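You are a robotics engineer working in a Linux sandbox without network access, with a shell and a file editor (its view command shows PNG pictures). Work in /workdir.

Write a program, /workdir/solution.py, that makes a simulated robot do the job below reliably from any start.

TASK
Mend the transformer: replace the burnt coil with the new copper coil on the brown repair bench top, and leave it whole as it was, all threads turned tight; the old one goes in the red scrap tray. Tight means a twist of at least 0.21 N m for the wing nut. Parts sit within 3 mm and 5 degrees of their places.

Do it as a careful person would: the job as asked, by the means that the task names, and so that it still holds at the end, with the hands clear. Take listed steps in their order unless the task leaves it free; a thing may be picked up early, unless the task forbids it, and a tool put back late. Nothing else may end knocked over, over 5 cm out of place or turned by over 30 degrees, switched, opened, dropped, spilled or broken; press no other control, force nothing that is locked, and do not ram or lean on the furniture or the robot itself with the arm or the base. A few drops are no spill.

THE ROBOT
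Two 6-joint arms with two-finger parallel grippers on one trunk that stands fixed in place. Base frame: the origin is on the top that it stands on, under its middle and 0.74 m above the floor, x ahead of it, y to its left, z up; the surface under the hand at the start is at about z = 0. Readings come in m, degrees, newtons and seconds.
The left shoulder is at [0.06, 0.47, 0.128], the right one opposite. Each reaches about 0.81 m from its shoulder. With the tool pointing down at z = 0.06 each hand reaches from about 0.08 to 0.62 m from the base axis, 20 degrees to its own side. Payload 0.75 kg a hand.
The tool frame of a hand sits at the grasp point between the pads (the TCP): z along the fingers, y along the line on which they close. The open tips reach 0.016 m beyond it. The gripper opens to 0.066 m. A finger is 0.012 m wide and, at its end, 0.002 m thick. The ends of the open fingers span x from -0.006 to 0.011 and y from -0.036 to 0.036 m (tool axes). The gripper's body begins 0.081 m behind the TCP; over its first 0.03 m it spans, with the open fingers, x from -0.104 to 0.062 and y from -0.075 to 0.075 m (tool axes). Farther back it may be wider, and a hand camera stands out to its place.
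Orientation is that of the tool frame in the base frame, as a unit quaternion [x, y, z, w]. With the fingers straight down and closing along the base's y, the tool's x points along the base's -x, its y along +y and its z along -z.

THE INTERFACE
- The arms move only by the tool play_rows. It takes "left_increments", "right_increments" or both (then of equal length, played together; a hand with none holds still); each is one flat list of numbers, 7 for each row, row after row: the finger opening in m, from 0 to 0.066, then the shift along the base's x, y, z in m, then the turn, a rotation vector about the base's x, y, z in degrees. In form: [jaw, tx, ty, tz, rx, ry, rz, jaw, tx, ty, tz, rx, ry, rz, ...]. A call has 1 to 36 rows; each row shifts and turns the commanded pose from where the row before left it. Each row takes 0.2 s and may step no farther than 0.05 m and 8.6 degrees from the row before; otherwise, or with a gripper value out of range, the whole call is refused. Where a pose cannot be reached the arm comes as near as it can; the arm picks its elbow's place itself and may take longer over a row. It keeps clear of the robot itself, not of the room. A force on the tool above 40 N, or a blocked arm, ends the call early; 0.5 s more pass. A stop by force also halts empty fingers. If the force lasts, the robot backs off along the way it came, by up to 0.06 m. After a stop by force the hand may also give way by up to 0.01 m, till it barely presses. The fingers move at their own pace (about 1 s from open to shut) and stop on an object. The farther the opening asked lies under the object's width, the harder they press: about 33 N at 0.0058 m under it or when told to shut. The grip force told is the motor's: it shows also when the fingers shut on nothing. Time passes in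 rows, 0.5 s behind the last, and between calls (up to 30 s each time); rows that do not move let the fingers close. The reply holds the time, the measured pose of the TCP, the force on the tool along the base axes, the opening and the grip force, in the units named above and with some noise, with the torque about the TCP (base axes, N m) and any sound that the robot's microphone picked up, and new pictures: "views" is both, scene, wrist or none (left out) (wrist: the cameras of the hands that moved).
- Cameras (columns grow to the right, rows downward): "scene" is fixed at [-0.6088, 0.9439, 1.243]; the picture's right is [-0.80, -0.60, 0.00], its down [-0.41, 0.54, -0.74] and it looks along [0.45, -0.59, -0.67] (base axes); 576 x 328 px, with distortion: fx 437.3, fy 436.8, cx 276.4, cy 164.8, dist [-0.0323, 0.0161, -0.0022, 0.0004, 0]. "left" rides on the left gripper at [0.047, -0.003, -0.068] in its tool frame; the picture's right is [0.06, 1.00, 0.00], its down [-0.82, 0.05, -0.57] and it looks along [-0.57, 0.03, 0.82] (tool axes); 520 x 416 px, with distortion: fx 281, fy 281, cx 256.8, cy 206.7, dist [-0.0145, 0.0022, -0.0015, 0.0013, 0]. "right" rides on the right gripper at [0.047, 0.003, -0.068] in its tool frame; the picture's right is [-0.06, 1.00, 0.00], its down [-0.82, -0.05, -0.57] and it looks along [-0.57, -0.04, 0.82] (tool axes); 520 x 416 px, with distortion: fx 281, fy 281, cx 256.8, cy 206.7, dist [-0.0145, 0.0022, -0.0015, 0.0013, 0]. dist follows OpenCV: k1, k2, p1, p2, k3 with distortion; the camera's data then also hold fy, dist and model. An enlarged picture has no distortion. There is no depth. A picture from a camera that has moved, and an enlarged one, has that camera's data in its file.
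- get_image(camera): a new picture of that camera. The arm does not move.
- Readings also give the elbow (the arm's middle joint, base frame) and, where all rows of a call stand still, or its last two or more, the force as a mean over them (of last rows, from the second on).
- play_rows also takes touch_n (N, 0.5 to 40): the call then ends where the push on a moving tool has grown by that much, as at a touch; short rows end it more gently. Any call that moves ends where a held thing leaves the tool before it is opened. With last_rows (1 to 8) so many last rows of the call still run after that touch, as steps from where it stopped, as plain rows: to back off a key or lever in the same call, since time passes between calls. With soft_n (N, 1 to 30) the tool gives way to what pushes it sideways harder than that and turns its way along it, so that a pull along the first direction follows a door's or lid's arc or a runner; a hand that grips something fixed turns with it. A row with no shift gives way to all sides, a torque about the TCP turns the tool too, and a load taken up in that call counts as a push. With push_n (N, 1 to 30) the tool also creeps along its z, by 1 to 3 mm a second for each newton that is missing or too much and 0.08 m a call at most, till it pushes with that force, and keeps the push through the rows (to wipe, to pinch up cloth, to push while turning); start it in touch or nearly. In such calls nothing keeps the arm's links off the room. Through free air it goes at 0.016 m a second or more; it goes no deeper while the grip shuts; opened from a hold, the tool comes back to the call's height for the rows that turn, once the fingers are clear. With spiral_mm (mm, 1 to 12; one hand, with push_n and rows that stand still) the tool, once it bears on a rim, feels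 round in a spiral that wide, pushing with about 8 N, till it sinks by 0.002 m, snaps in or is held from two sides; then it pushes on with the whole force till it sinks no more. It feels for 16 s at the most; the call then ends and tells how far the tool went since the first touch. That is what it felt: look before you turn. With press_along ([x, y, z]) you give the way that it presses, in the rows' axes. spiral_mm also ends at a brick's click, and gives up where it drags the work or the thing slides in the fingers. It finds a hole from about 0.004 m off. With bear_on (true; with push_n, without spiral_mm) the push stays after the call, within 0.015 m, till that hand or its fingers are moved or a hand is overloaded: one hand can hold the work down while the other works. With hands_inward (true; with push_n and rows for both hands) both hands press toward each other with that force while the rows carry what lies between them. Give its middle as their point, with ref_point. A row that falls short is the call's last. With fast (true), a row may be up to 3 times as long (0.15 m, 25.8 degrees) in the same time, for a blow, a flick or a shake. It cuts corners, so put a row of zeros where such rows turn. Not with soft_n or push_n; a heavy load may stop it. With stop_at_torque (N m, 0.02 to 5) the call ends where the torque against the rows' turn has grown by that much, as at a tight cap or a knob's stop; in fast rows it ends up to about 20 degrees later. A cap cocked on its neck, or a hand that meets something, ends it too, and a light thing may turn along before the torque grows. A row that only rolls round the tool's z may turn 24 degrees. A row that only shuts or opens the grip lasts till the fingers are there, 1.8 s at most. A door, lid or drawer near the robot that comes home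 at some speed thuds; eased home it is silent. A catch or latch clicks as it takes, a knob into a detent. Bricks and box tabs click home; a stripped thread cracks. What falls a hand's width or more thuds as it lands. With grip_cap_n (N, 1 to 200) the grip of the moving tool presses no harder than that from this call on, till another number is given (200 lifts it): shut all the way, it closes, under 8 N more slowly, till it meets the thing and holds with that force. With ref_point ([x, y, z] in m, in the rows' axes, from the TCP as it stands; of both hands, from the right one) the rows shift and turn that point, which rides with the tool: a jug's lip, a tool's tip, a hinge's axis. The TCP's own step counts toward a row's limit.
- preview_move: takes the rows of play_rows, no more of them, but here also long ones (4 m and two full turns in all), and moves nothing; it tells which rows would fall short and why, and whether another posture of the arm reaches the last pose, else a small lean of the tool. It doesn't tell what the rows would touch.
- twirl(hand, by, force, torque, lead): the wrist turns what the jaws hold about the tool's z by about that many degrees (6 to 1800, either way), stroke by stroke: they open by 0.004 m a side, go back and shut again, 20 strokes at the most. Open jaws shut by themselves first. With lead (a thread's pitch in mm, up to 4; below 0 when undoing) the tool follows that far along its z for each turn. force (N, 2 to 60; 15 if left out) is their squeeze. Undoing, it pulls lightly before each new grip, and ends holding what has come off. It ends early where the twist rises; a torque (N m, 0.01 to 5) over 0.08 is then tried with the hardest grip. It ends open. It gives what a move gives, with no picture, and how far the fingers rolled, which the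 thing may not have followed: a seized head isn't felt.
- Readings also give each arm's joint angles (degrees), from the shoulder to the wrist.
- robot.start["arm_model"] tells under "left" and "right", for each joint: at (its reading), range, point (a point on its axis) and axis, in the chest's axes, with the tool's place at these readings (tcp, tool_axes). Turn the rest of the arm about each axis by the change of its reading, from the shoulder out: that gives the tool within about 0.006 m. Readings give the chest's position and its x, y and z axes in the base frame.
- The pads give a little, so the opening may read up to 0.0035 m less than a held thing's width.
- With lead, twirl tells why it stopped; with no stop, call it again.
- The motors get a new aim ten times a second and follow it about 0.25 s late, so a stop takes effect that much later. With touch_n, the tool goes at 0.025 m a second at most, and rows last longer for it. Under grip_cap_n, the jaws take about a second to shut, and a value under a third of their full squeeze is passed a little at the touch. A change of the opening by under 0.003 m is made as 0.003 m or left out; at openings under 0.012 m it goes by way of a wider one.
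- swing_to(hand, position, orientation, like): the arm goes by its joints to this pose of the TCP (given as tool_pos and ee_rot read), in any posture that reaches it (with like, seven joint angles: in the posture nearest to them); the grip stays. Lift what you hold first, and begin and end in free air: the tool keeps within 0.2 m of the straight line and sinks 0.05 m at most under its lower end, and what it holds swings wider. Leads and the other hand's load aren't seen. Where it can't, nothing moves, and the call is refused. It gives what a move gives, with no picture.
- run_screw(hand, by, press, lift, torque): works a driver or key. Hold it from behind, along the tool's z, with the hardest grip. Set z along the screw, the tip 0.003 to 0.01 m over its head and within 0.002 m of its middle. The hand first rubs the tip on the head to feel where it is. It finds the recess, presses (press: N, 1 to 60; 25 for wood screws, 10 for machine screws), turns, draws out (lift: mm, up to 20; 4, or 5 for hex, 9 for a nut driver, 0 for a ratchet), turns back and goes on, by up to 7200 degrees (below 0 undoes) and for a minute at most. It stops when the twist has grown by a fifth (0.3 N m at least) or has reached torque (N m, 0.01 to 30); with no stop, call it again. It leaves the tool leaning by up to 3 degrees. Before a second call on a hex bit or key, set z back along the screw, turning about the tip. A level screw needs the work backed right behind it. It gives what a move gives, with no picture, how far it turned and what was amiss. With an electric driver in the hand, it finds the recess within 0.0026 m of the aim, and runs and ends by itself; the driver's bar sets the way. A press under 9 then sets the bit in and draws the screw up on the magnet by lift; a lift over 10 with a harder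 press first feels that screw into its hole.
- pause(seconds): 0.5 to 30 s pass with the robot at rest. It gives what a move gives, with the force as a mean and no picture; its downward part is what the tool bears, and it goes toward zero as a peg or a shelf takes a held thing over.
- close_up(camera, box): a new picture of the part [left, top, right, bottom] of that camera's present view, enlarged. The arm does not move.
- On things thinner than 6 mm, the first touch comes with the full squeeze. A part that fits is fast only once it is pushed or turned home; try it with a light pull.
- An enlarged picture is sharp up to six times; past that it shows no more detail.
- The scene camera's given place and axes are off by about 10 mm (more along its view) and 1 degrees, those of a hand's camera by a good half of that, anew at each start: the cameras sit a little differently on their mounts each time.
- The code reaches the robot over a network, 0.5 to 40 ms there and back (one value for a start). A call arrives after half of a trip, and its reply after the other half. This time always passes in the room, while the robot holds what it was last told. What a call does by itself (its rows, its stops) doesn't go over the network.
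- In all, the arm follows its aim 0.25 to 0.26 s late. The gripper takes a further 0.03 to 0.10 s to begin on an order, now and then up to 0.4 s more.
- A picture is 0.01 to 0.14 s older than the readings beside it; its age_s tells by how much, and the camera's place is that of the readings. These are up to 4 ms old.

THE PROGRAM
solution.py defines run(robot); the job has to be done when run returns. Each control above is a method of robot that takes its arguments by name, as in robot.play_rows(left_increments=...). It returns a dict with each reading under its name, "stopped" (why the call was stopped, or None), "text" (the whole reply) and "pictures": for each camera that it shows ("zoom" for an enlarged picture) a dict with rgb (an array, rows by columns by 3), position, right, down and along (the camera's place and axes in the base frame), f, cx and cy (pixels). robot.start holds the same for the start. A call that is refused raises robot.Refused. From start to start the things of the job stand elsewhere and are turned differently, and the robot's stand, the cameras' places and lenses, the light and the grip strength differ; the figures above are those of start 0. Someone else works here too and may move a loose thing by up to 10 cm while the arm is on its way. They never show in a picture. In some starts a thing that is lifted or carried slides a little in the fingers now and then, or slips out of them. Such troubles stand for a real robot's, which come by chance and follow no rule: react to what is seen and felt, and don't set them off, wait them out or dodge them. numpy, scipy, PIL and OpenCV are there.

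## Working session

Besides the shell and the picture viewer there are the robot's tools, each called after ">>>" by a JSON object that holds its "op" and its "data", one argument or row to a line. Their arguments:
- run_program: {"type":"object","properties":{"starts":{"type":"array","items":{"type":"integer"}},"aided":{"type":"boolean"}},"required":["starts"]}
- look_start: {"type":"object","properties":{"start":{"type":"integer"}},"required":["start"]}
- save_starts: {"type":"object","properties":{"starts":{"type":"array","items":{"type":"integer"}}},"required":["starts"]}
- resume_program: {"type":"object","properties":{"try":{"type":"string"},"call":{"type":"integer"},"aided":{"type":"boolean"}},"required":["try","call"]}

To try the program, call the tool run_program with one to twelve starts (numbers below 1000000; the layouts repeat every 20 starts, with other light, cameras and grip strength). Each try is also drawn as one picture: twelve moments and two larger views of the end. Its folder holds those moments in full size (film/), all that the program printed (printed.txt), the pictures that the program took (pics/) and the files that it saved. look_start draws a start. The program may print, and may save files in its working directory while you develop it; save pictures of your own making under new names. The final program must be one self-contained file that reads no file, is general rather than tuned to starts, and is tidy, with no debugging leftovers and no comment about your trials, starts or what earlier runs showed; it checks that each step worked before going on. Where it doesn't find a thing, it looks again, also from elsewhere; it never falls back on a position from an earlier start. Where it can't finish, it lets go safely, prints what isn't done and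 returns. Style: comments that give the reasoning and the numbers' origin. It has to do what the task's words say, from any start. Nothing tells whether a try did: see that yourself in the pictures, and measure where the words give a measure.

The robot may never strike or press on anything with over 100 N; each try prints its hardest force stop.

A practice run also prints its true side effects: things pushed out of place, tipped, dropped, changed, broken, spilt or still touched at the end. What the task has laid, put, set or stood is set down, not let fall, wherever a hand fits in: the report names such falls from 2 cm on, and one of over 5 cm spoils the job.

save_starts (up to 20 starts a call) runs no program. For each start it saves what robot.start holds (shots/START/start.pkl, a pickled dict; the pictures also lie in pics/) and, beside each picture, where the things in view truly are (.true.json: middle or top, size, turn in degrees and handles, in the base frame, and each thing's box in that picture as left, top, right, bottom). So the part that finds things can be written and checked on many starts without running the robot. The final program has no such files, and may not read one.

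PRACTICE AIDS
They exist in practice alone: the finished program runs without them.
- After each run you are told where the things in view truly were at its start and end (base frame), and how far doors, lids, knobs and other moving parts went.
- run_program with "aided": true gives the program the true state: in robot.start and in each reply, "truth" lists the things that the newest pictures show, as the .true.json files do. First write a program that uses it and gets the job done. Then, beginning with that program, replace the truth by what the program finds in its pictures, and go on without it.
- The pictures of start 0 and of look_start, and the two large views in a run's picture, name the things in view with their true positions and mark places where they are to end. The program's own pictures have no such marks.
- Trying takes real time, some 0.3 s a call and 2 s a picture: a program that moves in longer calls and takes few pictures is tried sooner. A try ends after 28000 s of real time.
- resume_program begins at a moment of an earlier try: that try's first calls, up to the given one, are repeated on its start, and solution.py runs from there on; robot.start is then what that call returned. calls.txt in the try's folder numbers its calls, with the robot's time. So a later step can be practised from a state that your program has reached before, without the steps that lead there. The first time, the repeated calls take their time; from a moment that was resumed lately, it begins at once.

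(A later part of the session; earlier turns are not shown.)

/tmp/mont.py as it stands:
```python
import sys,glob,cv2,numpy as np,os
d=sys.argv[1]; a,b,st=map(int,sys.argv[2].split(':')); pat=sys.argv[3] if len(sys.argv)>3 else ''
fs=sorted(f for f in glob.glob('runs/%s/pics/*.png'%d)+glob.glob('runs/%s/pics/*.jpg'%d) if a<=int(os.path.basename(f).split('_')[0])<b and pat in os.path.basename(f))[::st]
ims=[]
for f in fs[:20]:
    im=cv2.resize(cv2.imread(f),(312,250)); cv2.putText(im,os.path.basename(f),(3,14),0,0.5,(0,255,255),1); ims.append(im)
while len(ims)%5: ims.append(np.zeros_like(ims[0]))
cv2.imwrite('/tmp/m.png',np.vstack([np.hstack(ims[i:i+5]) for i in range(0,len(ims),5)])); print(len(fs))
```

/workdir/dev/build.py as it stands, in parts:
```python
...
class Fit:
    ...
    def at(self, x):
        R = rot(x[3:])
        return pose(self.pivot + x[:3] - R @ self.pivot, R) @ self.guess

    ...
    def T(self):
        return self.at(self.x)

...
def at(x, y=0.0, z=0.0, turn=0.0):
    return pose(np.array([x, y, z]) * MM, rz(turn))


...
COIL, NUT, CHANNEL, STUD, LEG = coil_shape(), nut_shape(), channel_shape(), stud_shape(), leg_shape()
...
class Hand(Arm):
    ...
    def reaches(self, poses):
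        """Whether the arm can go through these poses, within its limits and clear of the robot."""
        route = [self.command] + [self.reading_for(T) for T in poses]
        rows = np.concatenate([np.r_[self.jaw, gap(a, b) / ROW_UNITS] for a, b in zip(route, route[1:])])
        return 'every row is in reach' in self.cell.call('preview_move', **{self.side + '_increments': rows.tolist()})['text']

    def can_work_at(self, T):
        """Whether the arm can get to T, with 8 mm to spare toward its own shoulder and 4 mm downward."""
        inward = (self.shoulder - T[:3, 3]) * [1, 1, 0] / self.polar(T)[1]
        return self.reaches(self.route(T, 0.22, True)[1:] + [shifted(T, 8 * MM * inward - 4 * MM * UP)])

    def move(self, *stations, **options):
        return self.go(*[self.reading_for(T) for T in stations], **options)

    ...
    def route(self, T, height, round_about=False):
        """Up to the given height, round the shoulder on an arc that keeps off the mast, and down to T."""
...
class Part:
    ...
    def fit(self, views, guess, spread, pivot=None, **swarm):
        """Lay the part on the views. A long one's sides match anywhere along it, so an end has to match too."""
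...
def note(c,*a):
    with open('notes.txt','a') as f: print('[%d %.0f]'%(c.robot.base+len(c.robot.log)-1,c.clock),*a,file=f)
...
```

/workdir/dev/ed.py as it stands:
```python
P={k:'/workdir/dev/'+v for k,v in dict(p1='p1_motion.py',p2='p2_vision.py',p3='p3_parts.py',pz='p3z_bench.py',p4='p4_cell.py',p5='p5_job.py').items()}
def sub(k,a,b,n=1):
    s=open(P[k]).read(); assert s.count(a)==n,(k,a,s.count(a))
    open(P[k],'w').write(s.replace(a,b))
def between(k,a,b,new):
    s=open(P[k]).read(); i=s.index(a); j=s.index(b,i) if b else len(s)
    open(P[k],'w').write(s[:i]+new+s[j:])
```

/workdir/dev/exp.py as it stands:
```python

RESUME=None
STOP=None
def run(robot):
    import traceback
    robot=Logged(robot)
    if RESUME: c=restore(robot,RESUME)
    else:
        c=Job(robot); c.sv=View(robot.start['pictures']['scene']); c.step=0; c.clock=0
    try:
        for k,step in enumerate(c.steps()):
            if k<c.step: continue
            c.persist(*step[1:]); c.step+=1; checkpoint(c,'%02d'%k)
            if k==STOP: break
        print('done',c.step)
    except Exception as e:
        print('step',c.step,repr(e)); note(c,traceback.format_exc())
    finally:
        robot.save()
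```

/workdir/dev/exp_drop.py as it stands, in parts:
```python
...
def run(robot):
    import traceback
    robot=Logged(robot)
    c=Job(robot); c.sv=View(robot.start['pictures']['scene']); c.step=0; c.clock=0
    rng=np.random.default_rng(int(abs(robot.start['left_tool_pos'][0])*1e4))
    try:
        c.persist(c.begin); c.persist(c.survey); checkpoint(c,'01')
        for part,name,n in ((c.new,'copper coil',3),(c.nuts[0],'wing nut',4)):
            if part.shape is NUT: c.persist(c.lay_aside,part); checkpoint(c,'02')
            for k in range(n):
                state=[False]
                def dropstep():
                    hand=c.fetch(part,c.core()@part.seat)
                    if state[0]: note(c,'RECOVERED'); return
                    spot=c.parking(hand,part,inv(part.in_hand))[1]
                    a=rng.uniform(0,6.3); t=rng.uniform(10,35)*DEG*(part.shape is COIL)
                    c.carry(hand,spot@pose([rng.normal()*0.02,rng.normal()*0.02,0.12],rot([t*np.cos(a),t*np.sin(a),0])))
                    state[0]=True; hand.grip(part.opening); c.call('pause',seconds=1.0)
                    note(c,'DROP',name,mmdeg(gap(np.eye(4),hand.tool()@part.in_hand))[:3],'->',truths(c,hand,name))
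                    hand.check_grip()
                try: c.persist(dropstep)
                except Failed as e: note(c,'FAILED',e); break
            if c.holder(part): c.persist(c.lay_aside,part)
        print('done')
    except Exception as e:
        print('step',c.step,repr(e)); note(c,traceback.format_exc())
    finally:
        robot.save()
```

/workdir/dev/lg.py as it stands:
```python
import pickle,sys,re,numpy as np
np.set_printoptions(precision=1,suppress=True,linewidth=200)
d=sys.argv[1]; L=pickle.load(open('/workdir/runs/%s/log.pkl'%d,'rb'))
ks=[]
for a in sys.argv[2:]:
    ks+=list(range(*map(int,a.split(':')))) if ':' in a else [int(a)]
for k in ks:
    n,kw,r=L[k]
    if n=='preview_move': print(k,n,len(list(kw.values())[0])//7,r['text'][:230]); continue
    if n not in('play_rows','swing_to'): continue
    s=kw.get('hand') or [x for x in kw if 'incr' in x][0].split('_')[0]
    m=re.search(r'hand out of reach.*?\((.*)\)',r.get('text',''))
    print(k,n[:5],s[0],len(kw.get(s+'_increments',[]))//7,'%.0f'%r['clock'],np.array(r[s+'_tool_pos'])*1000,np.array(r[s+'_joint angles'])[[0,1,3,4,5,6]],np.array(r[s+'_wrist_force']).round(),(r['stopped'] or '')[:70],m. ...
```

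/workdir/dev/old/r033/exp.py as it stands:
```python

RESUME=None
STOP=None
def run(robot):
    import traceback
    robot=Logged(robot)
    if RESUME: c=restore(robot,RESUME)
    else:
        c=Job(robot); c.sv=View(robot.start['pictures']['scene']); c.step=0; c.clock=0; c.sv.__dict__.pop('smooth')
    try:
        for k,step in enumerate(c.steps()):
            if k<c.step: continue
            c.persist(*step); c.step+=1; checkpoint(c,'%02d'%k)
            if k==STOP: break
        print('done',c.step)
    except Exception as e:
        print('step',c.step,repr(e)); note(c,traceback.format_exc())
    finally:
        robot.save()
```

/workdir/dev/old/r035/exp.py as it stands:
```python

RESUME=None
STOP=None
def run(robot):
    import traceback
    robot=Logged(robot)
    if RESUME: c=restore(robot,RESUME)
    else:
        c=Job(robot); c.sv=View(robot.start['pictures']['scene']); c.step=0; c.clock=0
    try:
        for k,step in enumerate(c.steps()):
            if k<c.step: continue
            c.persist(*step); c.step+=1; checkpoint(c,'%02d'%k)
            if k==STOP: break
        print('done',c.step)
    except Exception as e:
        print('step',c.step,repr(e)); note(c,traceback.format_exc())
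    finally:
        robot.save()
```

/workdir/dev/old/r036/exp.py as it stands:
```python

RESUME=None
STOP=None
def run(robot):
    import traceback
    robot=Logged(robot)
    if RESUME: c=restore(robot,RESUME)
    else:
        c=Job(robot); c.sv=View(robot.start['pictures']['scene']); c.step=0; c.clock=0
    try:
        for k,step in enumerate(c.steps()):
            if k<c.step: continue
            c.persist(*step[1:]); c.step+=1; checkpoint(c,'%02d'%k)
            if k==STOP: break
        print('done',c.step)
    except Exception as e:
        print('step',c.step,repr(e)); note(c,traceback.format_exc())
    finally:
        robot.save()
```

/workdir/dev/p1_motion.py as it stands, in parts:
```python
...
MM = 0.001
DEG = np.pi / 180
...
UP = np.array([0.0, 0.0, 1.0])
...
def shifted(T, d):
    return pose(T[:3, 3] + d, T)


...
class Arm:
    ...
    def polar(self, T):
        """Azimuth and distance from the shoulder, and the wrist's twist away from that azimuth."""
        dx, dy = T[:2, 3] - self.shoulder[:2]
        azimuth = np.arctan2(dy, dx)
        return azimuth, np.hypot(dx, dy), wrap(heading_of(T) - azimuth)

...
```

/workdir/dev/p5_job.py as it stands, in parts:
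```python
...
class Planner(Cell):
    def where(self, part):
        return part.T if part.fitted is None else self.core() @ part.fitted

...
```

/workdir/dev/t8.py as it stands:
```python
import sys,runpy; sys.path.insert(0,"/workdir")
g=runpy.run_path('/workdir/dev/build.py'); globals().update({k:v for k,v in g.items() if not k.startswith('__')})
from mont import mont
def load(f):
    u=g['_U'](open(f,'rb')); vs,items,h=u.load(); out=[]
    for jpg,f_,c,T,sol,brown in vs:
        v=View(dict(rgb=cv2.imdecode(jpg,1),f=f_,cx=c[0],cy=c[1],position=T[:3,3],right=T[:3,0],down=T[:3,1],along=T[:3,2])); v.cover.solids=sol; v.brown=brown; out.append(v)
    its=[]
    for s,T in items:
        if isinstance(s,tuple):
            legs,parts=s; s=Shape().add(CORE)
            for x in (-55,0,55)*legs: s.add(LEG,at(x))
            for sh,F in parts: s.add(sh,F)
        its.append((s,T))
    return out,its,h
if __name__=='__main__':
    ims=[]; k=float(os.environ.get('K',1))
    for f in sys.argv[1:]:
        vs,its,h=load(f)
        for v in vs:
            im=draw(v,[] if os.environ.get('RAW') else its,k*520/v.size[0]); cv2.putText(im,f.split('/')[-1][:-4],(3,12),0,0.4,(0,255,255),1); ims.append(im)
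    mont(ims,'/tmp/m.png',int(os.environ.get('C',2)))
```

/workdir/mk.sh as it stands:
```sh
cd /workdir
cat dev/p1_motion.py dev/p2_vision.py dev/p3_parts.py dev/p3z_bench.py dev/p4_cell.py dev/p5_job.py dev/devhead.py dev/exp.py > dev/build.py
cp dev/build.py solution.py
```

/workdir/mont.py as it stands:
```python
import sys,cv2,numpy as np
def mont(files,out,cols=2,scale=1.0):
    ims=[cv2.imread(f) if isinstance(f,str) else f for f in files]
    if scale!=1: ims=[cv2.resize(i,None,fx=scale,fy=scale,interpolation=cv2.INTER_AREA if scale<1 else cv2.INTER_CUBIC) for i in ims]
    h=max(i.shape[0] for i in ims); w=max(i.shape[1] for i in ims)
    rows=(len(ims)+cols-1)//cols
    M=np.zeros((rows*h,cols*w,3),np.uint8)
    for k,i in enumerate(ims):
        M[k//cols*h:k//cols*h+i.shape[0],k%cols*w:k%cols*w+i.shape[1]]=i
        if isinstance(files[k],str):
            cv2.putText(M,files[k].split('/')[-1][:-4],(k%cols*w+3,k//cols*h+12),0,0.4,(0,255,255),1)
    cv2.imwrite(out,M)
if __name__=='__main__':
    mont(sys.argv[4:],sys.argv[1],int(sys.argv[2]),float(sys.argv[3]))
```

>>> {"op": "run_program", "data": {
  "starts": [21,34,22,25,28,30]
}}

```text
start 21: the program ran to its end; ended at 1260 s after 920 calls; force stops 0; side effects: none; picture: runs/042_start21/film.png
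truly, at the start (base frame, m): copper coil middle [0.255, 0.065, 0.056], turned -90.0 degrees; copper coil middle [0.2, -0.216, 0.03], turned -18.0 degrees; copper coil middle [0.255, -0.045, 0.056], turned -90.0 degrees; laminated bar middle [0.255, 0.01, 0.088], turned -90.0 degrees; clamp channel middle [0.255, 0.01, 0.093], turned -90.0 degrees; wing nut middle [0.255, 0.096, 0.107], turned -90.0 degrees; wing nut middle [0.255, -0.076, 0.107], turned -90.0 degrees; burnt coil middle [0.255, 0.01, 0.056], turned -90.0 degrees; red scrap tray top [0.285, 0.285, 0.004], turned -90.0 degrees; transformer core middle [0.255, 0.01, 0.057], turned -90.0 degrees; red scrap tray middle [0.285, 0.285, 0.015], turned -90.0 degrees; leaflet middle [0.508, 0.052, 0.133], turned -94.0 degrees
truly, at the end (base frame, m): copper coil middle [0.255, 0.065, 0.056], turned -90.0 degrees; copper coil middle [0.255, 0.011, 0.056], turned 90.0 degrees; copper coil middle [0.255, -0.045, 0.056], turned -90.0 degrees; laminated bar middle [0.255, 0.011, 0.088], turned -90.0 degrees; clamp channel middle [0.255, 0.01, 0.093], turned -90.0 degrees; wing nut middle [0.255, 0.096, 0.107], turned -156.0 degrees; wing nut middle [0.255, -0.076, 0.107], turned 37.0 degrees; burnt coil middle [0.282, 0.286, 0.034], turned -39.0 degrees; red scrap tray top [0.285, 0.285, 0.004], turned -90.0 degrees; yellow wound tooth middle [-0.015, -0.25, 0.034], turned -84.0 degrees; red scrap tray middle [0.285, 0.285, 0.015], turned -90.0 degrees; transformer core middle [0.255, 0.01, 0.057], turned -90.0 degrees
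done 16

start 34: the program ran to its end; ended at 1304 s after 998 calls; force stops 0; side effects: none; picture: runs/042_start34/film.png
truly, at the start (base frame, m): copper coil middle [0.255, 0.015, 0.056], turned -90.0 degrees; copper coil middle [0.195, -0.374, 0.03], turned -38.0 degrees; copper coil middle [0.255, -0.095, 0.056], turned -90.0 degrees; laminated bar middle [0.255, -0.04, 0.088], turned -90.0 degrees; clamp channel middle [0.255, -0.04, 0.093], turned -90.0 degrees; wing nut middle [0.255, 0.046, 0.107], turned -90.0 degrees; wing nut middle [0.255, -0.126, 0.107], turned -90.0 degrees; burnt coil middle [0.255, -0.04, 0.056], turned -90.0 degrees; red scrap tray top [0.285, 0.235, 0.004], turned -90.0 degrees; leaflet middle [0.454, -0.175, 0.133], turned -90.0 degrees; transformer core middle [0.255, -0.04, 0.057], turned -90.0 degrees; red scrap tray middle [0.285, 0.235, 0.015], turned -90.0 degrees
truly, at the end (base frame, m): copper coil middle [0.255, 0.015, 0.056], turned -90.0 degrees; copper coil middle [0.256, -0.039, 0.056], turned -90.0 degrees; copper coil middle [0.255, -0.095, 0.056], turned -90.0 degrees; laminated bar middle [0.256, -0.039, 0.088], turned -90.0 degrees; clamp channel middle [0.256, -0.039, 0.093], turned -90.0 degrees; wing nut middle [0.255, 0.046, 0.107], turned -167.0 degrees; wing nut middle [0.255, -0.126, 0.107], turned 43.0 degrees; burnt coil middle [0.283, 0.238, 0.034], turned -46.0 degrees; red scrap tray top [0.285, 0.235, 0.004], turned -90.0 degrees; yellow wound tooth middle [-0.015, -0.3, 0.034], turned -84.0 degrees; red scrap tray middle [0.285, 0.235, 0.015], turned -90.0 degrees; transformer core middle [0.255, -0.04, 0.057], turned -90.0 degrees; leaflet middle [0.454,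 -0.175, 0.133], turned -90.0 degrees
done 16

start 22: the program ran to its end; ended at 1219 s after 899 calls; force stops 0; side effects: none; picture: runs/042_start22/film.png
truly, at the start (base frame, m): copper coil middle [0.155, 0.015, 0.056], turned -90.0 degrees; copper coil middle [0.077, -0.316, 0.03], turned -48.0 degrees; copper coil middle [0.155, -0.095, 0.056], turned -90.0 degrees; clamp channel middle [0.155, -0.04, 0.093], turned -90.0 degrees; wing nut middle [0.155, 0.046, 0.107], turned -90.0 degrees; wing nut middle [0.155, -0.126, 0.107], turned -90.0 degrees; burnt coil middle [0.155, -0.04, 0.056], turned -90.0 degrees; red scrap tray top [0.185, 0.235, 0.004], turned -90.0 degrees; leaflet middle [0.4, -0.2, 0.133], turned -76.0 degrees; transformer core middle [0.155, -0.04, 0.057], turned -90.0 degrees; red scrap tray middle [0.185, 0.235, 0.015], turned -90.0 degrees
truly, at the end (base frame, m): copper coil middle [0.155, 0.015, 0.056], turned -90.0 degrees; copper coil middle [0.155, -0.04, 0.056], turned -90.0 degrees; copper coil middle [0.155, -0.095, 0.056], turned -90.0 degrees; clamp channel middle [0.155, -0.041, 0.093], turned -90.0 degrees; wing nut middle [0.155, 0.046, 0.107], turned -156.0 degrees; wing nut middle [0.155, -0.126, 0.107], turned 59.0 degrees; burnt coil middle [0.187, 0.237, 0.034], turned -61.0 degrees; red scrap tray top [0.185, 0.235, 0.004], turned -90.0 degrees; red scrap tray middle [0.185, 0.235, 0.015], turned -90.0 degrees; leaflet middle [0.4, -0.2, 0.133], turned -76.0 degrees; transformer core middle [0.155, -0.04, 0.057], turned -90.0 degrees; yellow wound tooth middle [-0.115, -0.3, 0.034], turned -84.0 degrees
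done 16

start 25: the program ran to its end; ended at 1142 s after 843 calls; force stops 0; side effects: none; picture: runs/042_start25/film.png
truly, at the start (base frame, m): copper coil middle [0.205, 0.065, 0.056], turned -90.0 degrees; copper coil middle [0.317, -0.06, 0.03], turned -166.0 degrees; copper coil middle [0.205, -0.045, 0.056], turned -90.0 degrees; clamp channel middle [0.205, 0.01, 0.093], turned -90.0 degrees; wing nut middle [0.205, 0.096, 0.107], turned -90.0 degrees; wing nut middle [0.205, -0.076, 0.107], turned -90.0 degrees; burnt coil middle [0.205, 0.01, 0.056], turned -90.0 degrees; red scrap tray top [0.235, 0.285, 0.004], turned -90.0 degrees; transformer core middle [0.205, 0.01, 0.057], turned -90.0 degrees; leaflet middle [0.482, -0.03, 0.133], turned -83.0 degrees; red scrap tray middle [0.235, 0.285, 0.015], turned -90.0 degrees
truly, at the end (base frame, m): copper coil middle [0.205, 0.065, 0.056], turned -90.0 degrees; copper coil middle [0.205, 0.011, 0.056], turned 90.0 degrees; copper coil middle [0.205, -0.045, 0.056], turned -90.0 degrees; clamp channel middle [0.205, 0.011, 0.093], turned -90.0 degrees; wing nut middle [0.205, 0.096, 0.107], turned 61.0 degrees; wing nut middle [0.205, -0.076, 0.107], turned 40.0 degrees; burnt coil middle [0.232, 0.288, 0.034], turned -49.0 degrees; red scrap tray top [0.235, 0.285, 0.004], turned -90.0 degrees; red scrap tray middle [0.235, 0.285, 0.015], turned -90.0 degrees; yellow wound tooth middle [-0.065, -0.25, 0.034], turned -84.0 degrees; transformer core middle [0.205, 0.01, 0.057], turned -90.0 degrees; leaflet middle [0.482, -0.03, 0.133], turned -83.0 degrees
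done 16

start 28: the program ran to its end; ended at 1147 s after 836 calls; force stops 0; side effects: none; picture: runs/042_start28/film.png
truly, at the start (base frame, m): copper coil middle [0.155, 0.015, 0.056], turned -90.0 degrees; copper coil middle [-0.042, -0.162, 0.03], turned 56.0 degrees; copper coil middle [0.155, -0.095, 0.056], turned -90.0 degrees; laminated bar middle [0.155, -0.04, 0.088], turned -90.0 degrees; clamp channel middle [0.155, -0.04, 0.093], turned -90.0 degrees; wing nut middle [0.155, 0.046, 0.107], turned -90.0 degrees; wing nut middle [0.155, -0.126, 0.107], turned -90.0 degrees; burnt coil middle [0.155, -0.04, 0.056], turned -90.0 degrees; red scrap tray top [0.185, 0.235, 0.004], turned -90.0 degrees; leaflet middle [0.448, 0.033, 0.133], turned -97.0 degrees; transformer core middle [0.155, -0.04, 0.057], turned -90.0 degrees; red scrap tray middle [0.185, 0.235, 0.015], turned -90.0 degrees
truly, at the end (base frame, m): copper coil middle [0.155, 0.015, 0.056], turned -90.0 degrees; copper coil middle [0.155, -0.04, 0.056], turned 90.0 degrees; copper coil middle [0.155, -0.095, 0.056], turned -90.0 degrees; laminated bar middle [0.156, -0.039, 0.088], turned -90.0 degrees; clamp channel middle [0.155, -0.04, 0.093], turned -90.0 degrees; wing nut middle [0.155, 0.046, 0.107], turned -167.0 degrees; wing nut middle [0.155, -0.126, 0.107], turned 55.0 degrees; burnt coil middle [0.187, 0.236, 0.034], turned -60.0 degrees; red scrap tray top [0.185, 0.235, 0.004], turned -90.0 degrees; red scrap tray middle [0.185, 0.235, 0.015], turned -90.0 degrees; transformer core middle [0.155, -0.04, 0.057], turned -90.0 degrees; leaflet middle [0.448, 0.033, 0.133], turned -97.0 degrees
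done 16

start 30: the program ran to its end; ended at 1210 s after 882 calls; force stops 0; side effects: none; picture: runs/042_start30/film.png
truly, at the start (base frame, m): copper coil middle [0.155, 0.015, 0.056], turned -90.0 degrees; copper coil middle [0.048, -0.107, 0.03], turned 100.0 degrees; copper coil middle [0.155, -0.095, 0.056], turned -90.0 degrees; clamp channel middle [0.155, -0.04, 0.093], turned -90.0 degrees; wing nut middle [0.155, 0.046, 0.107], turned -90.0 degrees; wing nut middle [0.155, -0.126, 0.107], turned -90.0 degrees; burnt coil middle [0.155, -0.04, 0.056], turned -90.0 degrees; red scrap tray top [0.185, 0.235, 0.004], turned -90.0 degrees; leaflet middle [0.336, -0.143, 0.133], turned -95.0 degrees; red scrap tray middle [0.185, 0.235, 0.015], turned -90.0 degrees; transformer core middle [0.155, -0.04, 0.057], turned -90.0 degrees
truly, at the end (base frame, m): copper coil middle [0.155, 0.015, 0.056], turned -90.0 degrees; copper coil middle [0.155, -0.039, 0.056], turned 90.0 degrees; copper coil middle [0.155, -0.095, 0.056], turned -90.0 degrees; clamp channel middle [0.155, -0.039, 0.093], turned -90.0 degrees; wing nut middle [0.155, 0.046, 0.107], turned -154.0 degrees; wing nut middle [0.155, -0.126, 0.107], turned 36.0 degrees; burnt coil middle [0.184, 0.236, 0.034], turned -61.0 degrees; red scrap tray top [0.185, 0.235, 0.004], turned -90.0 degrees; red scrap tray middle [0.185, 0.235, 0.015], turned -90.0 degrees; leaflet middle [0.336, -0.143, 0.133], turned -95.0 degrees; transformer core middle [0.155, -0.04, 0.057], turned -90.0 degrees
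done 16
```

```bash
cd /workdir; mkdir -p dev/old/r042; cp dev/p*.py dev/old/r042/; for s in 21 34 22 25 28 30; do echo == $s; grep -h "MISHAP\|LOCATED\|STOPPED\|GRIP\|ENDED\|ASTRAY\|MAKESHIFT\|fly [a-z]* #[1-9]\|parking.*#[1-9]\|plan.*#[1-9]" runs/042_start$s/notes.txt | cut -c1-170; grep -h entered runs/042_start$s/notes.txt | wc -l; done
```

```text
== 21
[392 568] ENDED stopped in row 9 (left hand): the held thing left the tool; the commanded pose is now the measured one
[393 568] GRIP 0.0428 0.0
[393 568] MISHAP Missing scrap ['burnt coil']
[402 583] LOCATED burnt coil True [258.89  13.19  26.25  -0.26  -0.54 -89.72] was [259.04  10.32  69.57  -0.67  -1.17 -89.41]
7
== 34
[435 600] plan new coil #14 9.2 right  twist -70 tilt 20 lean 20 across 180 others [221.9, 1.3, 160.6, 16.8]
[444 612] ENDED out of reach
[448 616] MISHAP Missing install ['new coil']
[458 635] LOCATED new coil False [ 194.24 -375.16    1.42   -0.6     0.2   141.98] was [ 191.93 -374.06    0.42    0.29    0.34  142.05]
[474 635] plan new coil #15 16.7 right MAKESHIFT twist 16 tilt 5 lean 5 across -90 others [217.9, 1.2, 158.8, 16.7]
[488 659] MISHAP Crooked install ['']
5
== 22
[203 330] MISHAP Missing lay_aside ['right wing nut']
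[215 347] LOCATED right wing nut False [  36.44 -196.02   -5.02   -0.29    0.82   95.53] was [  37.77 -196.16   -4.89   -3.01    2.03   95.6 ]
6
== 25
5
== 28
5
== 30
[467 665] MISHAP Missing install ['laminated bar']
[476 681] LOCATED laminated bar False [ 372.96 -468.22   -1.98    0.33   -0.13  150.79] was [ 319.69 -489.94   -1.85    0.27    0.44  149.27]
5
```

```bash
cd /workdir; sed -n '/\[18[0-9] /,/\[216 /p' runs/042_start22/notes.txt | cut -c1-170 | tail -22; python3 dev/lg.py 042_start34 436:448 | cut -c1-230;  C=3 K=1 python3 dev/t8.py runs/042_start22/v020[0-3]_see.pkl runs/042_start22/v019*_load.pkl
```

```text
[182 310] lifted None [ 0.67 -0.6  15.01  0.08 -0.28  0.16] F [-0.1 -1.3 -1.7]
[184 310]    load 0.69 n501 [-0.21  0.17 -0.2  -0.08 -1.07  0.68] in hand [-0.62  0.05  1.06  0.23 -0.88 -0.7 ]
[185 310] parking right wing nut #0 [  35.8  -191.17    0.      0.      0.     95.7 ]
[187 310]  fly right #0 top 0.157 cost 0.0
[190 315]    load 0.71 n505 [ 0.09 -0.08  0.21  0.17 -0.38  0.6 ] in hand [-0.5   0.    0.85  0.4  -0.75 -0.59]
[190 315]    free? 0 20 20
[191 315]  fly right #0 top 0.157 cost 0.1
[194 318]    load 0.68 n501 [ 0.08  0.1  -0.19 -0.16 -0.23  0.72] in hand [-0.63  0.04  1.03  0.21 -0.93 -0.72]
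[196 322]    dip from 29.5 went 8.5 [ 1.8 -3.2 -3.5]
[197 324]    dip from 20.8 went 2.8 [ 0.7 -4.9  7.5]
[198 326]    dip from 18.0 went 1.3 [-0.1 -0.4 16.1]
[203 330]    see right wing nut 0.13 n356 (7) [-5.36 -7.87 -1.86 -3.   -0.71 -7.21]
[203 330] MISHAP Missing lay_aside ['right wing nut']
[204 330]  fly right #0 top 0.180 cost 0.1
[208 335]  fly right #0 top 0.181 cost 0.0
[212 339]  fly right #0 top 0.180 cost 0.0
[215 347]    spot right wing nut 0.67 n224 [  36.44 -196.02   -5.02   -0.29    0.82   95.53] [0.67 0.68]
[215 347]    spot right wing nut 0.53 n198 [  35.2  -196.67   -3.46    4.1    -1.15  101.86] [0.67 0.66]
[215 347]    spot right wing nut 0.67 n233 [  37.02 -196.41   -3.94    1.12   -0.33   95.38] [0.66 0.66]
[215 347] LOCATED right wing nut False [  36.44 -196.02   -5.02   -0.29    0.82   95.53] was [  37.77 -196.16   -4.89   -3.01    2.03   95.6 ]
[215 347] == checkpoint 02 call 215
[216 347]  fly right #0 top 0.240 cost 0.1
436 preview_move 8 every row is in reach
437 play_ r 36 608 [ 201.4 -382.5  100. ] [ 13.8 -25.1 141.9  15.4  74.6  45. ] [0. 1. 4.]  
438 play_ r 1 609 [ 201.4 -382.6   99.9] [ 13.8 -25.1 141.9  15.3  74.6  45. ] [-4. -2. -3.]  
441 play_ r 5 611 [ 202.7 -379.3   76.6] [ 14.7 -21.3 144.3  16.1  68.9  43.8] [-2. -0. -3.]  
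444 play_ r 6 612 [ 203.5 -379.    51.6] [ 14.8 -17.4 146.9  16.8  62.4  42. ] [1. 0. 5.]  row 3: the arm would meet the robot's body; short by 0.004 m and 0.0 degrees
445 swing r 0 613 [ 203.4 -379.1   51.4] [ 14.7 -17.3 147.   16.8  62.4  41.8] [-2.  1. -2.]  
446 play_ r 1 614 [ 203.7 -379.3   51.5] [ 14.7 -17.4 146.9  16.8  62.4  41.7] [ 0.  1. -2.]  
447 play_ r 2 614 [ 203.8 -379.3   51.5] [ 14.6 -17.4 146.9  16.8  62.4  41.7] [ 1.  2. -2.]  
```

View /tmp/m.png

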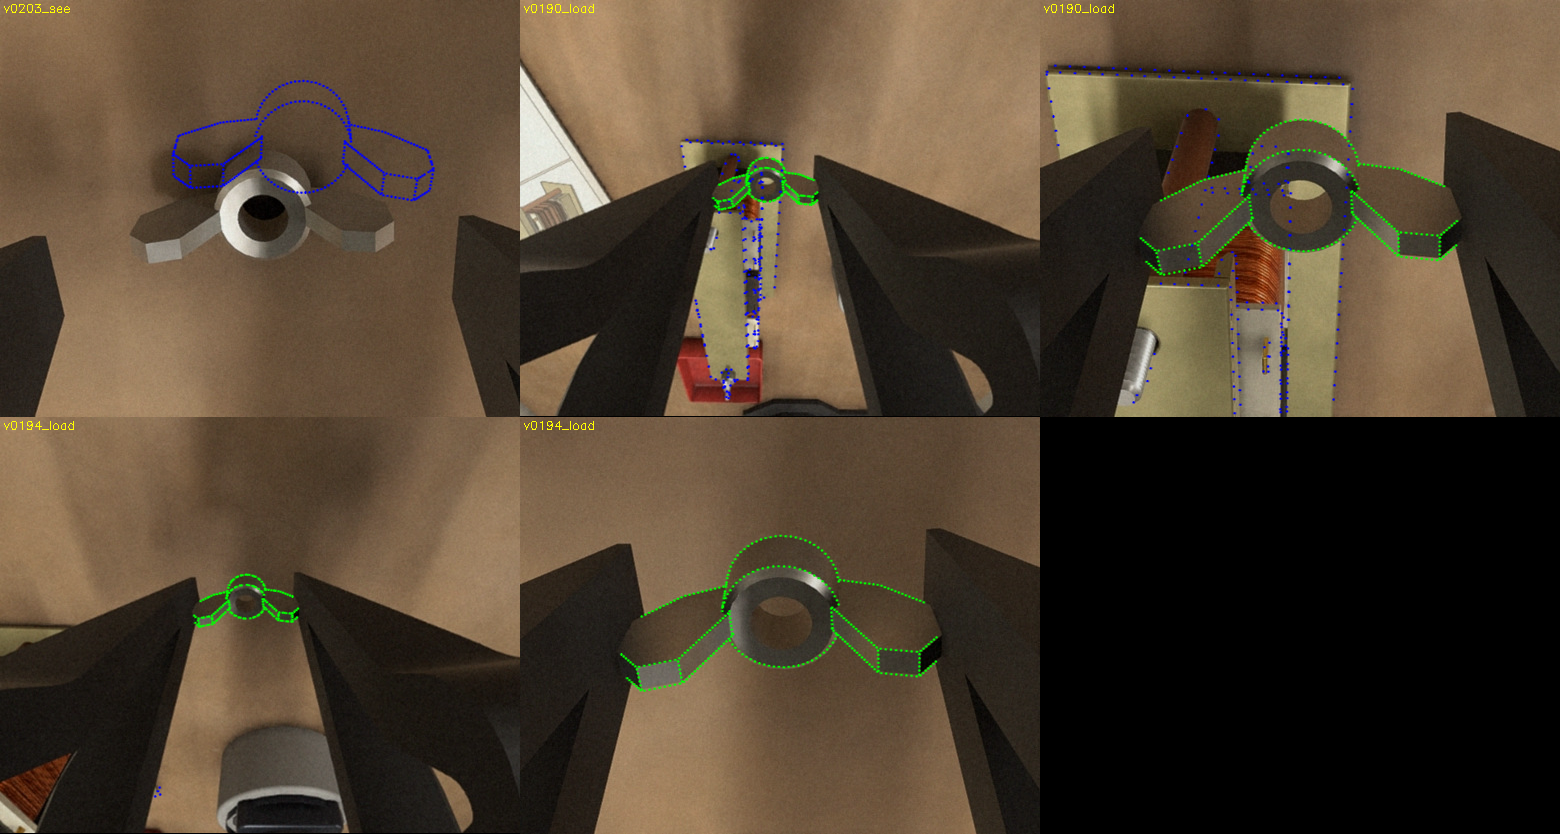

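```bash
cd /workdir; cat > /tmp/e1.py <<'E'
from ed import *
between('p4','    def can_work_at(self, T):','    def move(self','''    def can_work_at(self, T):
        """Whether the arm can get to T, with 12 mm to spare toward its own shoulder and 4 mm downward."""
        inward = (self.shoulder - T[:3, 3]) * [1, 1, 0] / self.polar(T)[1]
        return self.reaches(self.route(shifted(T, 12 * MM * inward - 4 * MM * UP), 0.22, True)[1:] + [T])

''')
between('p5','        turns = [0]\n',"            if fits[-1].match > 0.55:\n                break\n        fit = max(fits, key=lambda f: f.match)\n        note(self, '   see","""        tries = [(0, 1), (0, 0.3)]
        if part.shape is NUT:
            # A nut need not have followed the fingers.
            views, spread[5] = views[1:], 10 * DEG
            tries += [(turn, 1) for turn in (25, -25, 50, -50, 75, -75)]
        fits = []
        for turn, share in tries:
            fits.append(part.fit(views, self.where(part) @ at(0, turn=turn * DEG), share * spread))
""")
E
cd dev; PYTHONPATH=. python3 /tmp/e1.py; cd ..; sed -e 's/t=rng.uniform(10,35)\*DEG\*(part.shape is COIL)/t=rng.uniform(*((10,30) if part.shape is COIL else (25,35)))*DEG/' -e "s/'wing nut',4/'wing nut',3/" -e "s/'->',truths(c,hand,name))/)/" dev/exp_drop.py > dev/exp.py; sh mk.sh; python3 -c "import solution"; grep -n "uniform(\*\|DROP" dev/exp.py | cut -c1-200
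```

```text
23:                    a=rng.uniform(0,6.3); t=rng.uniform(*((10,30) if part.shape is COIL else (25,35)))*DEG
26:                    note(c,'DROP',name,mmdeg(gap(np.eye(4),hand.tool()@part.in_hand))[:3],)
```

>>> {"op": "run_program", "data": {
  "starts": [14,1,2,5,8,13]
}}

```text
start 14: the program ran to its end; ended at 238 s after 150 calls; force stops 0; side effects: trafo coil2 is still touched; picture: runs/043_start14/film.png
truly, at the start (base frame, m): copper coil middle [0.255, 0.015, 0.056], turned -90.0 degrees; copper coil middle [0.195, -0.374, 0.03], turned -38.0 degrees; copper coil middle [0.255, -0.095, 0.056], turned -90.0 degrees; clamp channel middle [0.255, -0.04, 0.093], turned -90.0 degrees; wing nut middle [0.255, 0.046, 0.107], turned -90.0 degrees; wing nut middle [0.255, -0.126, 0.107], turned -90.0 degrees; burnt coil middle [0.255, -0.04, 0.056], turned -90.0 degrees; red scrap tray top [0.285, 0.235, 0.004], turned -90.0 degrees; leaflet middle [0.454, -0.175, 0.133], turned -90.0 degrees; transformer core middle [0.255, -0.04, 0.057], turned -90.0 degrees; red scrap tray middle [0.285, 0.235, 0.015], turned -90.0 degrees; yellow wound tooth middle [-0.015, -0.3, 0.034], turned -84.0 degrees
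truly, at the end (base frame, m): copper coil middle [0.255, 0.015, 0.056], turned -90.0 degrees; copper coil middle [0.104, -0.133, 0.061], turned -7.0 degrees; copper coil middle [0.255, -0.095, 0.056], turned -90.0 degrees; laminated bar middle [0.255, -0.04, 0.088], turned -90.0 degrees; clamp channel middle [0.255, -0.04, 0.093], turned -90.0 degrees; wing nut middle [0.255, 0.046, 0.107], turned -90.0 degrees; burnt coil middle [0.255, -0.04, 0.056], turned -90.0 degrees; red scrap tray top [0.285, 0.235, 0.004], turned -90.0 degrees; transformer core middle [0.255, -0.04, 0.057], turned -90.0 degrees; yellow wound tooth middle [-0.015, -0.3, 0.034], turned -84.0 degrees; red scrap tray middle [0.285, 0.235, 0.015], turned -90.0 degrees; leaflet middle [0.454, -0.175, 0.133], turned -90.0 degrees
step 0 ValueError('setting an array element with a sequence. The requested array has an inhomogeneous shape after 1 dimensions. The detected shape was (2,) + inhomogeneous part.')

start 1: the program ran to its end; ended at 203 s after 107 calls; force stops 0; side effects: trafo coil2 is still touched; picture: runs/043_start1/film.png
truly, at the start (base frame, m): copper coil middle [0.255, 0.065, 0.056], turned -90.0 degrees; copper coil middle [0.2, -0.216, 0.03], turned -18.0 degrees; copper coil middle [0.255, -0.045, 0.056], turned -90.0 degrees; clamp channel middle [0.255, 0.01, 0.093], turned -90.0 degrees; wing nut middle [0.255, 0.096, 0.107], turned -90.0 degrees; wing nut middle [0.255, -0.076, 0.107], turned -90.0 degrees; burnt coil middle [0.255, 0.01, 0.056], turned -90.0 degrees; red scrap tray top [0.285, 0.285, 0.004], turned -90.0 degrees; transformer core middle [0.255, 0.01, 0.057], turned -90.0 degrees; leaflet middle [0.508, 0.052, 0.133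], turned -94.0 degrees; red scrap tray middle [0.285, 0.285, 0.015], turned -90.0 degrees; yellow wound tooth middle [-0.015, -0.25, 0.034], turned -84.0 degrees
truly, at the end (base frame, m): copper coil middle [0.255, 0.065, 0.056], turned -90.0 degrees; copper coil middle [0.201, -0.215, 0.06], turned -19.0 degrees; copper coil middle [0.255, -0.045, 0.056], turned -90.0 degrees; clamp channel middle [0.255, 0.01, 0.093], turned -90.0 degrees; burnt coil middle [0.255, 0.01, 0.056], turned -90.0 degrees; yellow wound tooth middle [-0.015, -0.25, 0.034], turned -84.0 degrees; transformer core middle [0.255, 0.01, 0.057], turned -90.0 degrees; red scrap tray middle [0.285, 0.285, 0.015], turned -90.0 degrees; leaflet middle [0.508, 0.052, 0.133], turned -94.0 degrees
step 0 ValueError('setting an array element with a sequence. The requested array has an inhomogeneous shape after 1 dimensions. The detected shape was (2,) + inhomogeneous part.')

start 2: the program ran to its end; ended at 241 s after 143 calls; force stops 0; side effects: trafo coil2 is still touched; picture: runs/043_start2/film.png
truly, at the start (base frame, m): copper coil middle [0.155, 0.015, 0.056], turned -90.0 degrees; copper coil middle [0.077, -0.316, 0.03], turned -47.0 degrees; copper coil middle [0.155, -0.095, 0.056], turned -90.0 degrees; laminated bar middle [0.155, -0.04, 0.088], turned -90.0 degrees; clamp channel middle [0.155, -0.04, 0.093], turned -90.0 degrees; wing nut middle [0.155, 0.046, 0.107], turned -90.0 degrees; wing nut middle [0.155, -0.126, 0.107], turned -90.0 degrees; burnt coil middle [0.155, -0.04, 0.056], turned -90.0 degrees; red scrap tray top [0.185, 0.235, 0.004], turned -90.0 degrees; leaflet middle [0.4, -0.2, 0.133], turned -76.0 degrees; transformer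 core middle [0.155, -0.04, 0.057], turned -90.0 degrees; red scrap tray middle [0.185, 0.235, 0.015], turned -90.0 degrees
truly, at the end (base frame, m): copper coil middle [0.155, 0.015, 0.056], turned -90.0 degrees; copper coil middle [-0.003, -0.198, 0.061], turned 38.0 degrees; copper coil middle [0.155, -0.095, 0.056], turned -90.0 degrees; laminated bar middle [0.155, -0.04, 0.088], turned -90.0 degrees; clamp channel middle [0.155, -0.04, 0.093], turned -90.0 degrees; wing nut middle [0.155, 0.046, 0.107], turned -90.0 degrees; wing nut middle [0.155, -0.126, 0.107], turned -90.0 degrees; burnt coil middle [0.155, -0.04, 0.056], turned -90.0 degrees; red scrap tray top [0.185, 0.235, 0.004], turned -90.0 degrees; yellow wound tooth middle [-0.115, -0.3, 0.034], turned -84.0 degrees; transformer core middle [0.155, -0.04, 0.057], turned -90.0 degrees; red scrap tray middle [0.185, 0.235, 0.015], turned -90.0 degrees; leaflet middle [0.4, -0.2, 0.133], turned -76.0 degrees
step 0 ValueError('setting an array element with a sequence. The requested array has an inhomogeneous shape after 1 dimensions. The detected shape was (2,) + inhomogeneous part.')

start 5: the program ran to its end; ended at 194 s after 108 calls; force stops 0; side effects: trafo coil2 is still touched; picture: runs/043_start5/film.png
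truly, at the start (base frame, m): copper coil middle [0.205, 0.065, 0.056], turned -90.0 degrees; copper coil middle [0.317, -0.06, 0.03], turned -166.0 degrees; copper coil middle [0.205, -0.045, 0.056], turned -90.0 degrees; laminated bar middle [0.205, 0.01, 0.088], turned -90.0 degrees; clamp channel middle [0.205, 0.01, 0.093], turned -90.0 degrees; wing nut middle [0.205, 0.096, 0.107], turned -90.0 degrees; wing nut middle [0.205, -0.076, 0.107], turned -90.0 degrees; burnt coil middle [0.205, 0.01, 0.056], turned -90.0 degrees; red scrap tray top [0.235, 0.285, 0.004], turned -90.0 degrees; transformer core middle [0.205, 0.01, 0.057], turned -90.0 degrees; leaflet middle [0.482, -0.03, 0.133], turned -83.0 degrees; red scrap tray middle [0.235, 0.285, 0.015], turned -90.0 degrees
truly, at the end (base frame, m): copper coil middle [0.205, 0.065, 0.056], turned -90.0 degrees; copper coil middle [0.317, -0.06, 0.061], turned -166.0 degrees; copper coil middle [0.205, -0.045, 0.056], turned -90.0 degrees; laminated bar middle [0.205, 0.01, 0.088], turned -90.0 degrees; clamp channel middle [0.205, 0.01, 0.093], turned -90.0 degrees; wing nut middle [0.205, 0.096, 0.107], turned -90.0 degrees; wing nut middle [0.205, -0.076, 0.107], turned -90.0 degrees; burnt coil middle [0.205, 0.01, 0.056], turned -90.0 degrees; red scrap tray top [0.235, 0.285, 0.004], turned -90.0 degrees; transformer core middle [0.205, 0.01, 0.057], turned -90.0 degrees; leaflet middle [0.482, -0.03, 0.133], turned -83.0 degrees; red scrap tray middle [0.235, 0.285, 0.015], turned -90.0 degrees; yellow wound tooth middle [-0.065, -0.25, 0.034], turned -84.0 degrees
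step 0 ValueError('setting an array element with a sequence. The requested array has an inhomogeneous shape after 1 dimensions. The detected shape was (2,) + inhomogeneous part.')

start 8: the program ran to its end; ended at 207 s after 108 calls; force stops 0; side effects: trafo coil2 is still touched; picture: runs/043_start8/film.png
truly, at the start (base frame, m): copper coil middle [0.155, 0.015, 0.056], turned -90.0 degrees; copper coil middle [-0.042, -0.162, 0.03], turned 56.0 degrees; copper coil middle [0.155, -0.095, 0.056], turned -90.0 degrees; clamp channel middle [0.155, -0.04, 0.093], turned -90.0 degrees; wing nut middle [0.155, 0.046, 0.107], turned -90.0 degrees; wing nut middle [0.155, -0.126, 0.107], turned -90.0 degrees; burnt coil middle [0.155, -0.04, 0.056], turned -90.0 degrees; red scrap tray top [0.185, 0.235, 0.004], turned -90.0 degrees; leaflet middle [0.448, 0.033, 0.133], turned -97.0 degrees; transformer core middle [0.155, -0.04, 0.057], turned -90.0 degrees; red scrap tray middle [0.185, 0.235, 0.015], turned -90.0 degrees
truly, at the end (base frame, m): copper coil middle [0.155, 0.015, 0.056], turned -90.0 degrees; copper coil middle [-0.042, -0.16, 0.062], turned 56.0 degrees; copper coil middle [0.155, -0.095, 0.056], turned -90.0 degrees; clamp channel middle [0.155, -0.04, 0.093], turned -90.0 degrees; wing nut middle [0.155, 0.046, 0.107], turned -90.0 degrees; burnt coil middle [0.155, -0.04, 0.056], turned -90.0 degrees; red scrap tray top [0.185, 0.235, 0.004], turned -90.0 degrees; yellow wound tooth middle [-0.115, -0.3, 0.034], turned -84.0 degrees; transformer core middle [0.155, -0.04, 0.057], turned -90.0 degrees; red scrap tray middle [0.185, 0.235, 0.015], turned -90.0 degrees; leaflet middle [0.448, 0.033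, 0.133], turned -97.0 degrees
step 0 ValueError('setting an array element with a sequence. The requested array has an inhomogeneous shape after 1 dimensions. The detected shape was (2,) + inhomogeneous part.')

start 13: the program ran to its end; ended at 193 s after 105 calls; force stops 0; side effects: trafo coil2 is still touched; picture: runs/043_start13/film.png
truly, at the start (base frame, m): copper coil middle [0.155, 0.015, 0.056], turned -90.0 degrees; copper coil middle [0.08, -0.201, 0.03], turned -7.0 degrees; copper coil middle [0.155, -0.095, 0.056], turned -90.0 degrees; clamp channel middle [0.155, -0.04, 0.093], turned -90.0 degrees; wing nut middle [0.155, 0.046, 0.107], turned -90.0 degrees; wing nut middle [0.155, -0.126, 0.107], turned -90.0 degrees; burnt coil middle [0.155, -0.04, 0.056], turned -90.0 degrees; red scrap tray top [0.185, 0.235, 0.004], turned -90.0 degrees; leaflet middle [0.398, -0.097, 0.133], turned -96.0 degrees; transformer core middle [0.155, -0.04, 0.057], turned -90.0 degrees; red scrap tray middle [0.185, 0.235, 0.015], turned -90.0 degrees
truly, at the end (base frame, m): copper coil middle [0.155, 0.015, 0.056], turned -90.0 degrees; copper coil middle [0.08, -0.2, 0.061], turned -7.0 degrees; copper coil middle [0.155, -0.095, 0.056], turned -90.0 degrees; clamp channel middle [0.155, -0.04, 0.093], turned -90.0 degrees; wing nut middle [0.155, 0.046, 0.107], turned -90.0 degrees; wing nut middle [0.155, -0.126, 0.107], turned -90.0 degrees; burnt coil middle [0.155, -0.04, 0.056], turned -90.0 degrees; red scrap tray top [0.185, 0.235, 0.004], turned -90.0 degrees; transformer core middle [0.155, -0.04, 0.057], turned -90.0 degrees; yellow wound tooth middle [-0.115, -0.3, 0.034], turned -84.0 degrees; red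 scrap tray middle [0.185, 0.235, 0.015], turned -90.0 degrees; leaflet middle [0.398, -0.097, 0.133], turned -96.0 degrees
step 0 ValueError('setting an array element with a sequence. The requested array has an inhomogeneous shape after 1 dimensions. The detected shape was (2,) + inhomogeneous part.')
```

```bash
cd /workdir; sed -i 's/inv(part.in_hand))\[1\]/inv(part.in_hand))[0][1]/' dev/exp.py; cp dev/exp.py dev/exp_drop.py; sh mk.sh; grep -n "parking" dev/exp.py | cut -c1-140; grep -h "plan" runs/043_start{2,14}/notes.txt | cut -c1-170
```

```text
22:                    spot=c.parking(hand,part,inv(part.in_hand))[0][1]
[98 158] plan new coil #5 19.1 right MAKESHIFT twist -41 tilt 25 lean 25 across -90 others [144.9, 7.9, 88.3, 18.9]
[131 225] plan new coil #0 1.7 right  twist -64 tilt 0 lean 0 across 180 others [55.8, 1.7, 34.4, 17.2]
[105 152] plan new coil #14 18.4 right MAKESHIFT twist 16 tilt 5 lean 5 across -90 others [227.3, 3.2, 164.9, 18.4]
[137 221] plan new coil #0 1.8 right  twist -89 tilt 0 lean 0 across 180 others [27.3, 1.8, 22.5, 17.1]
```

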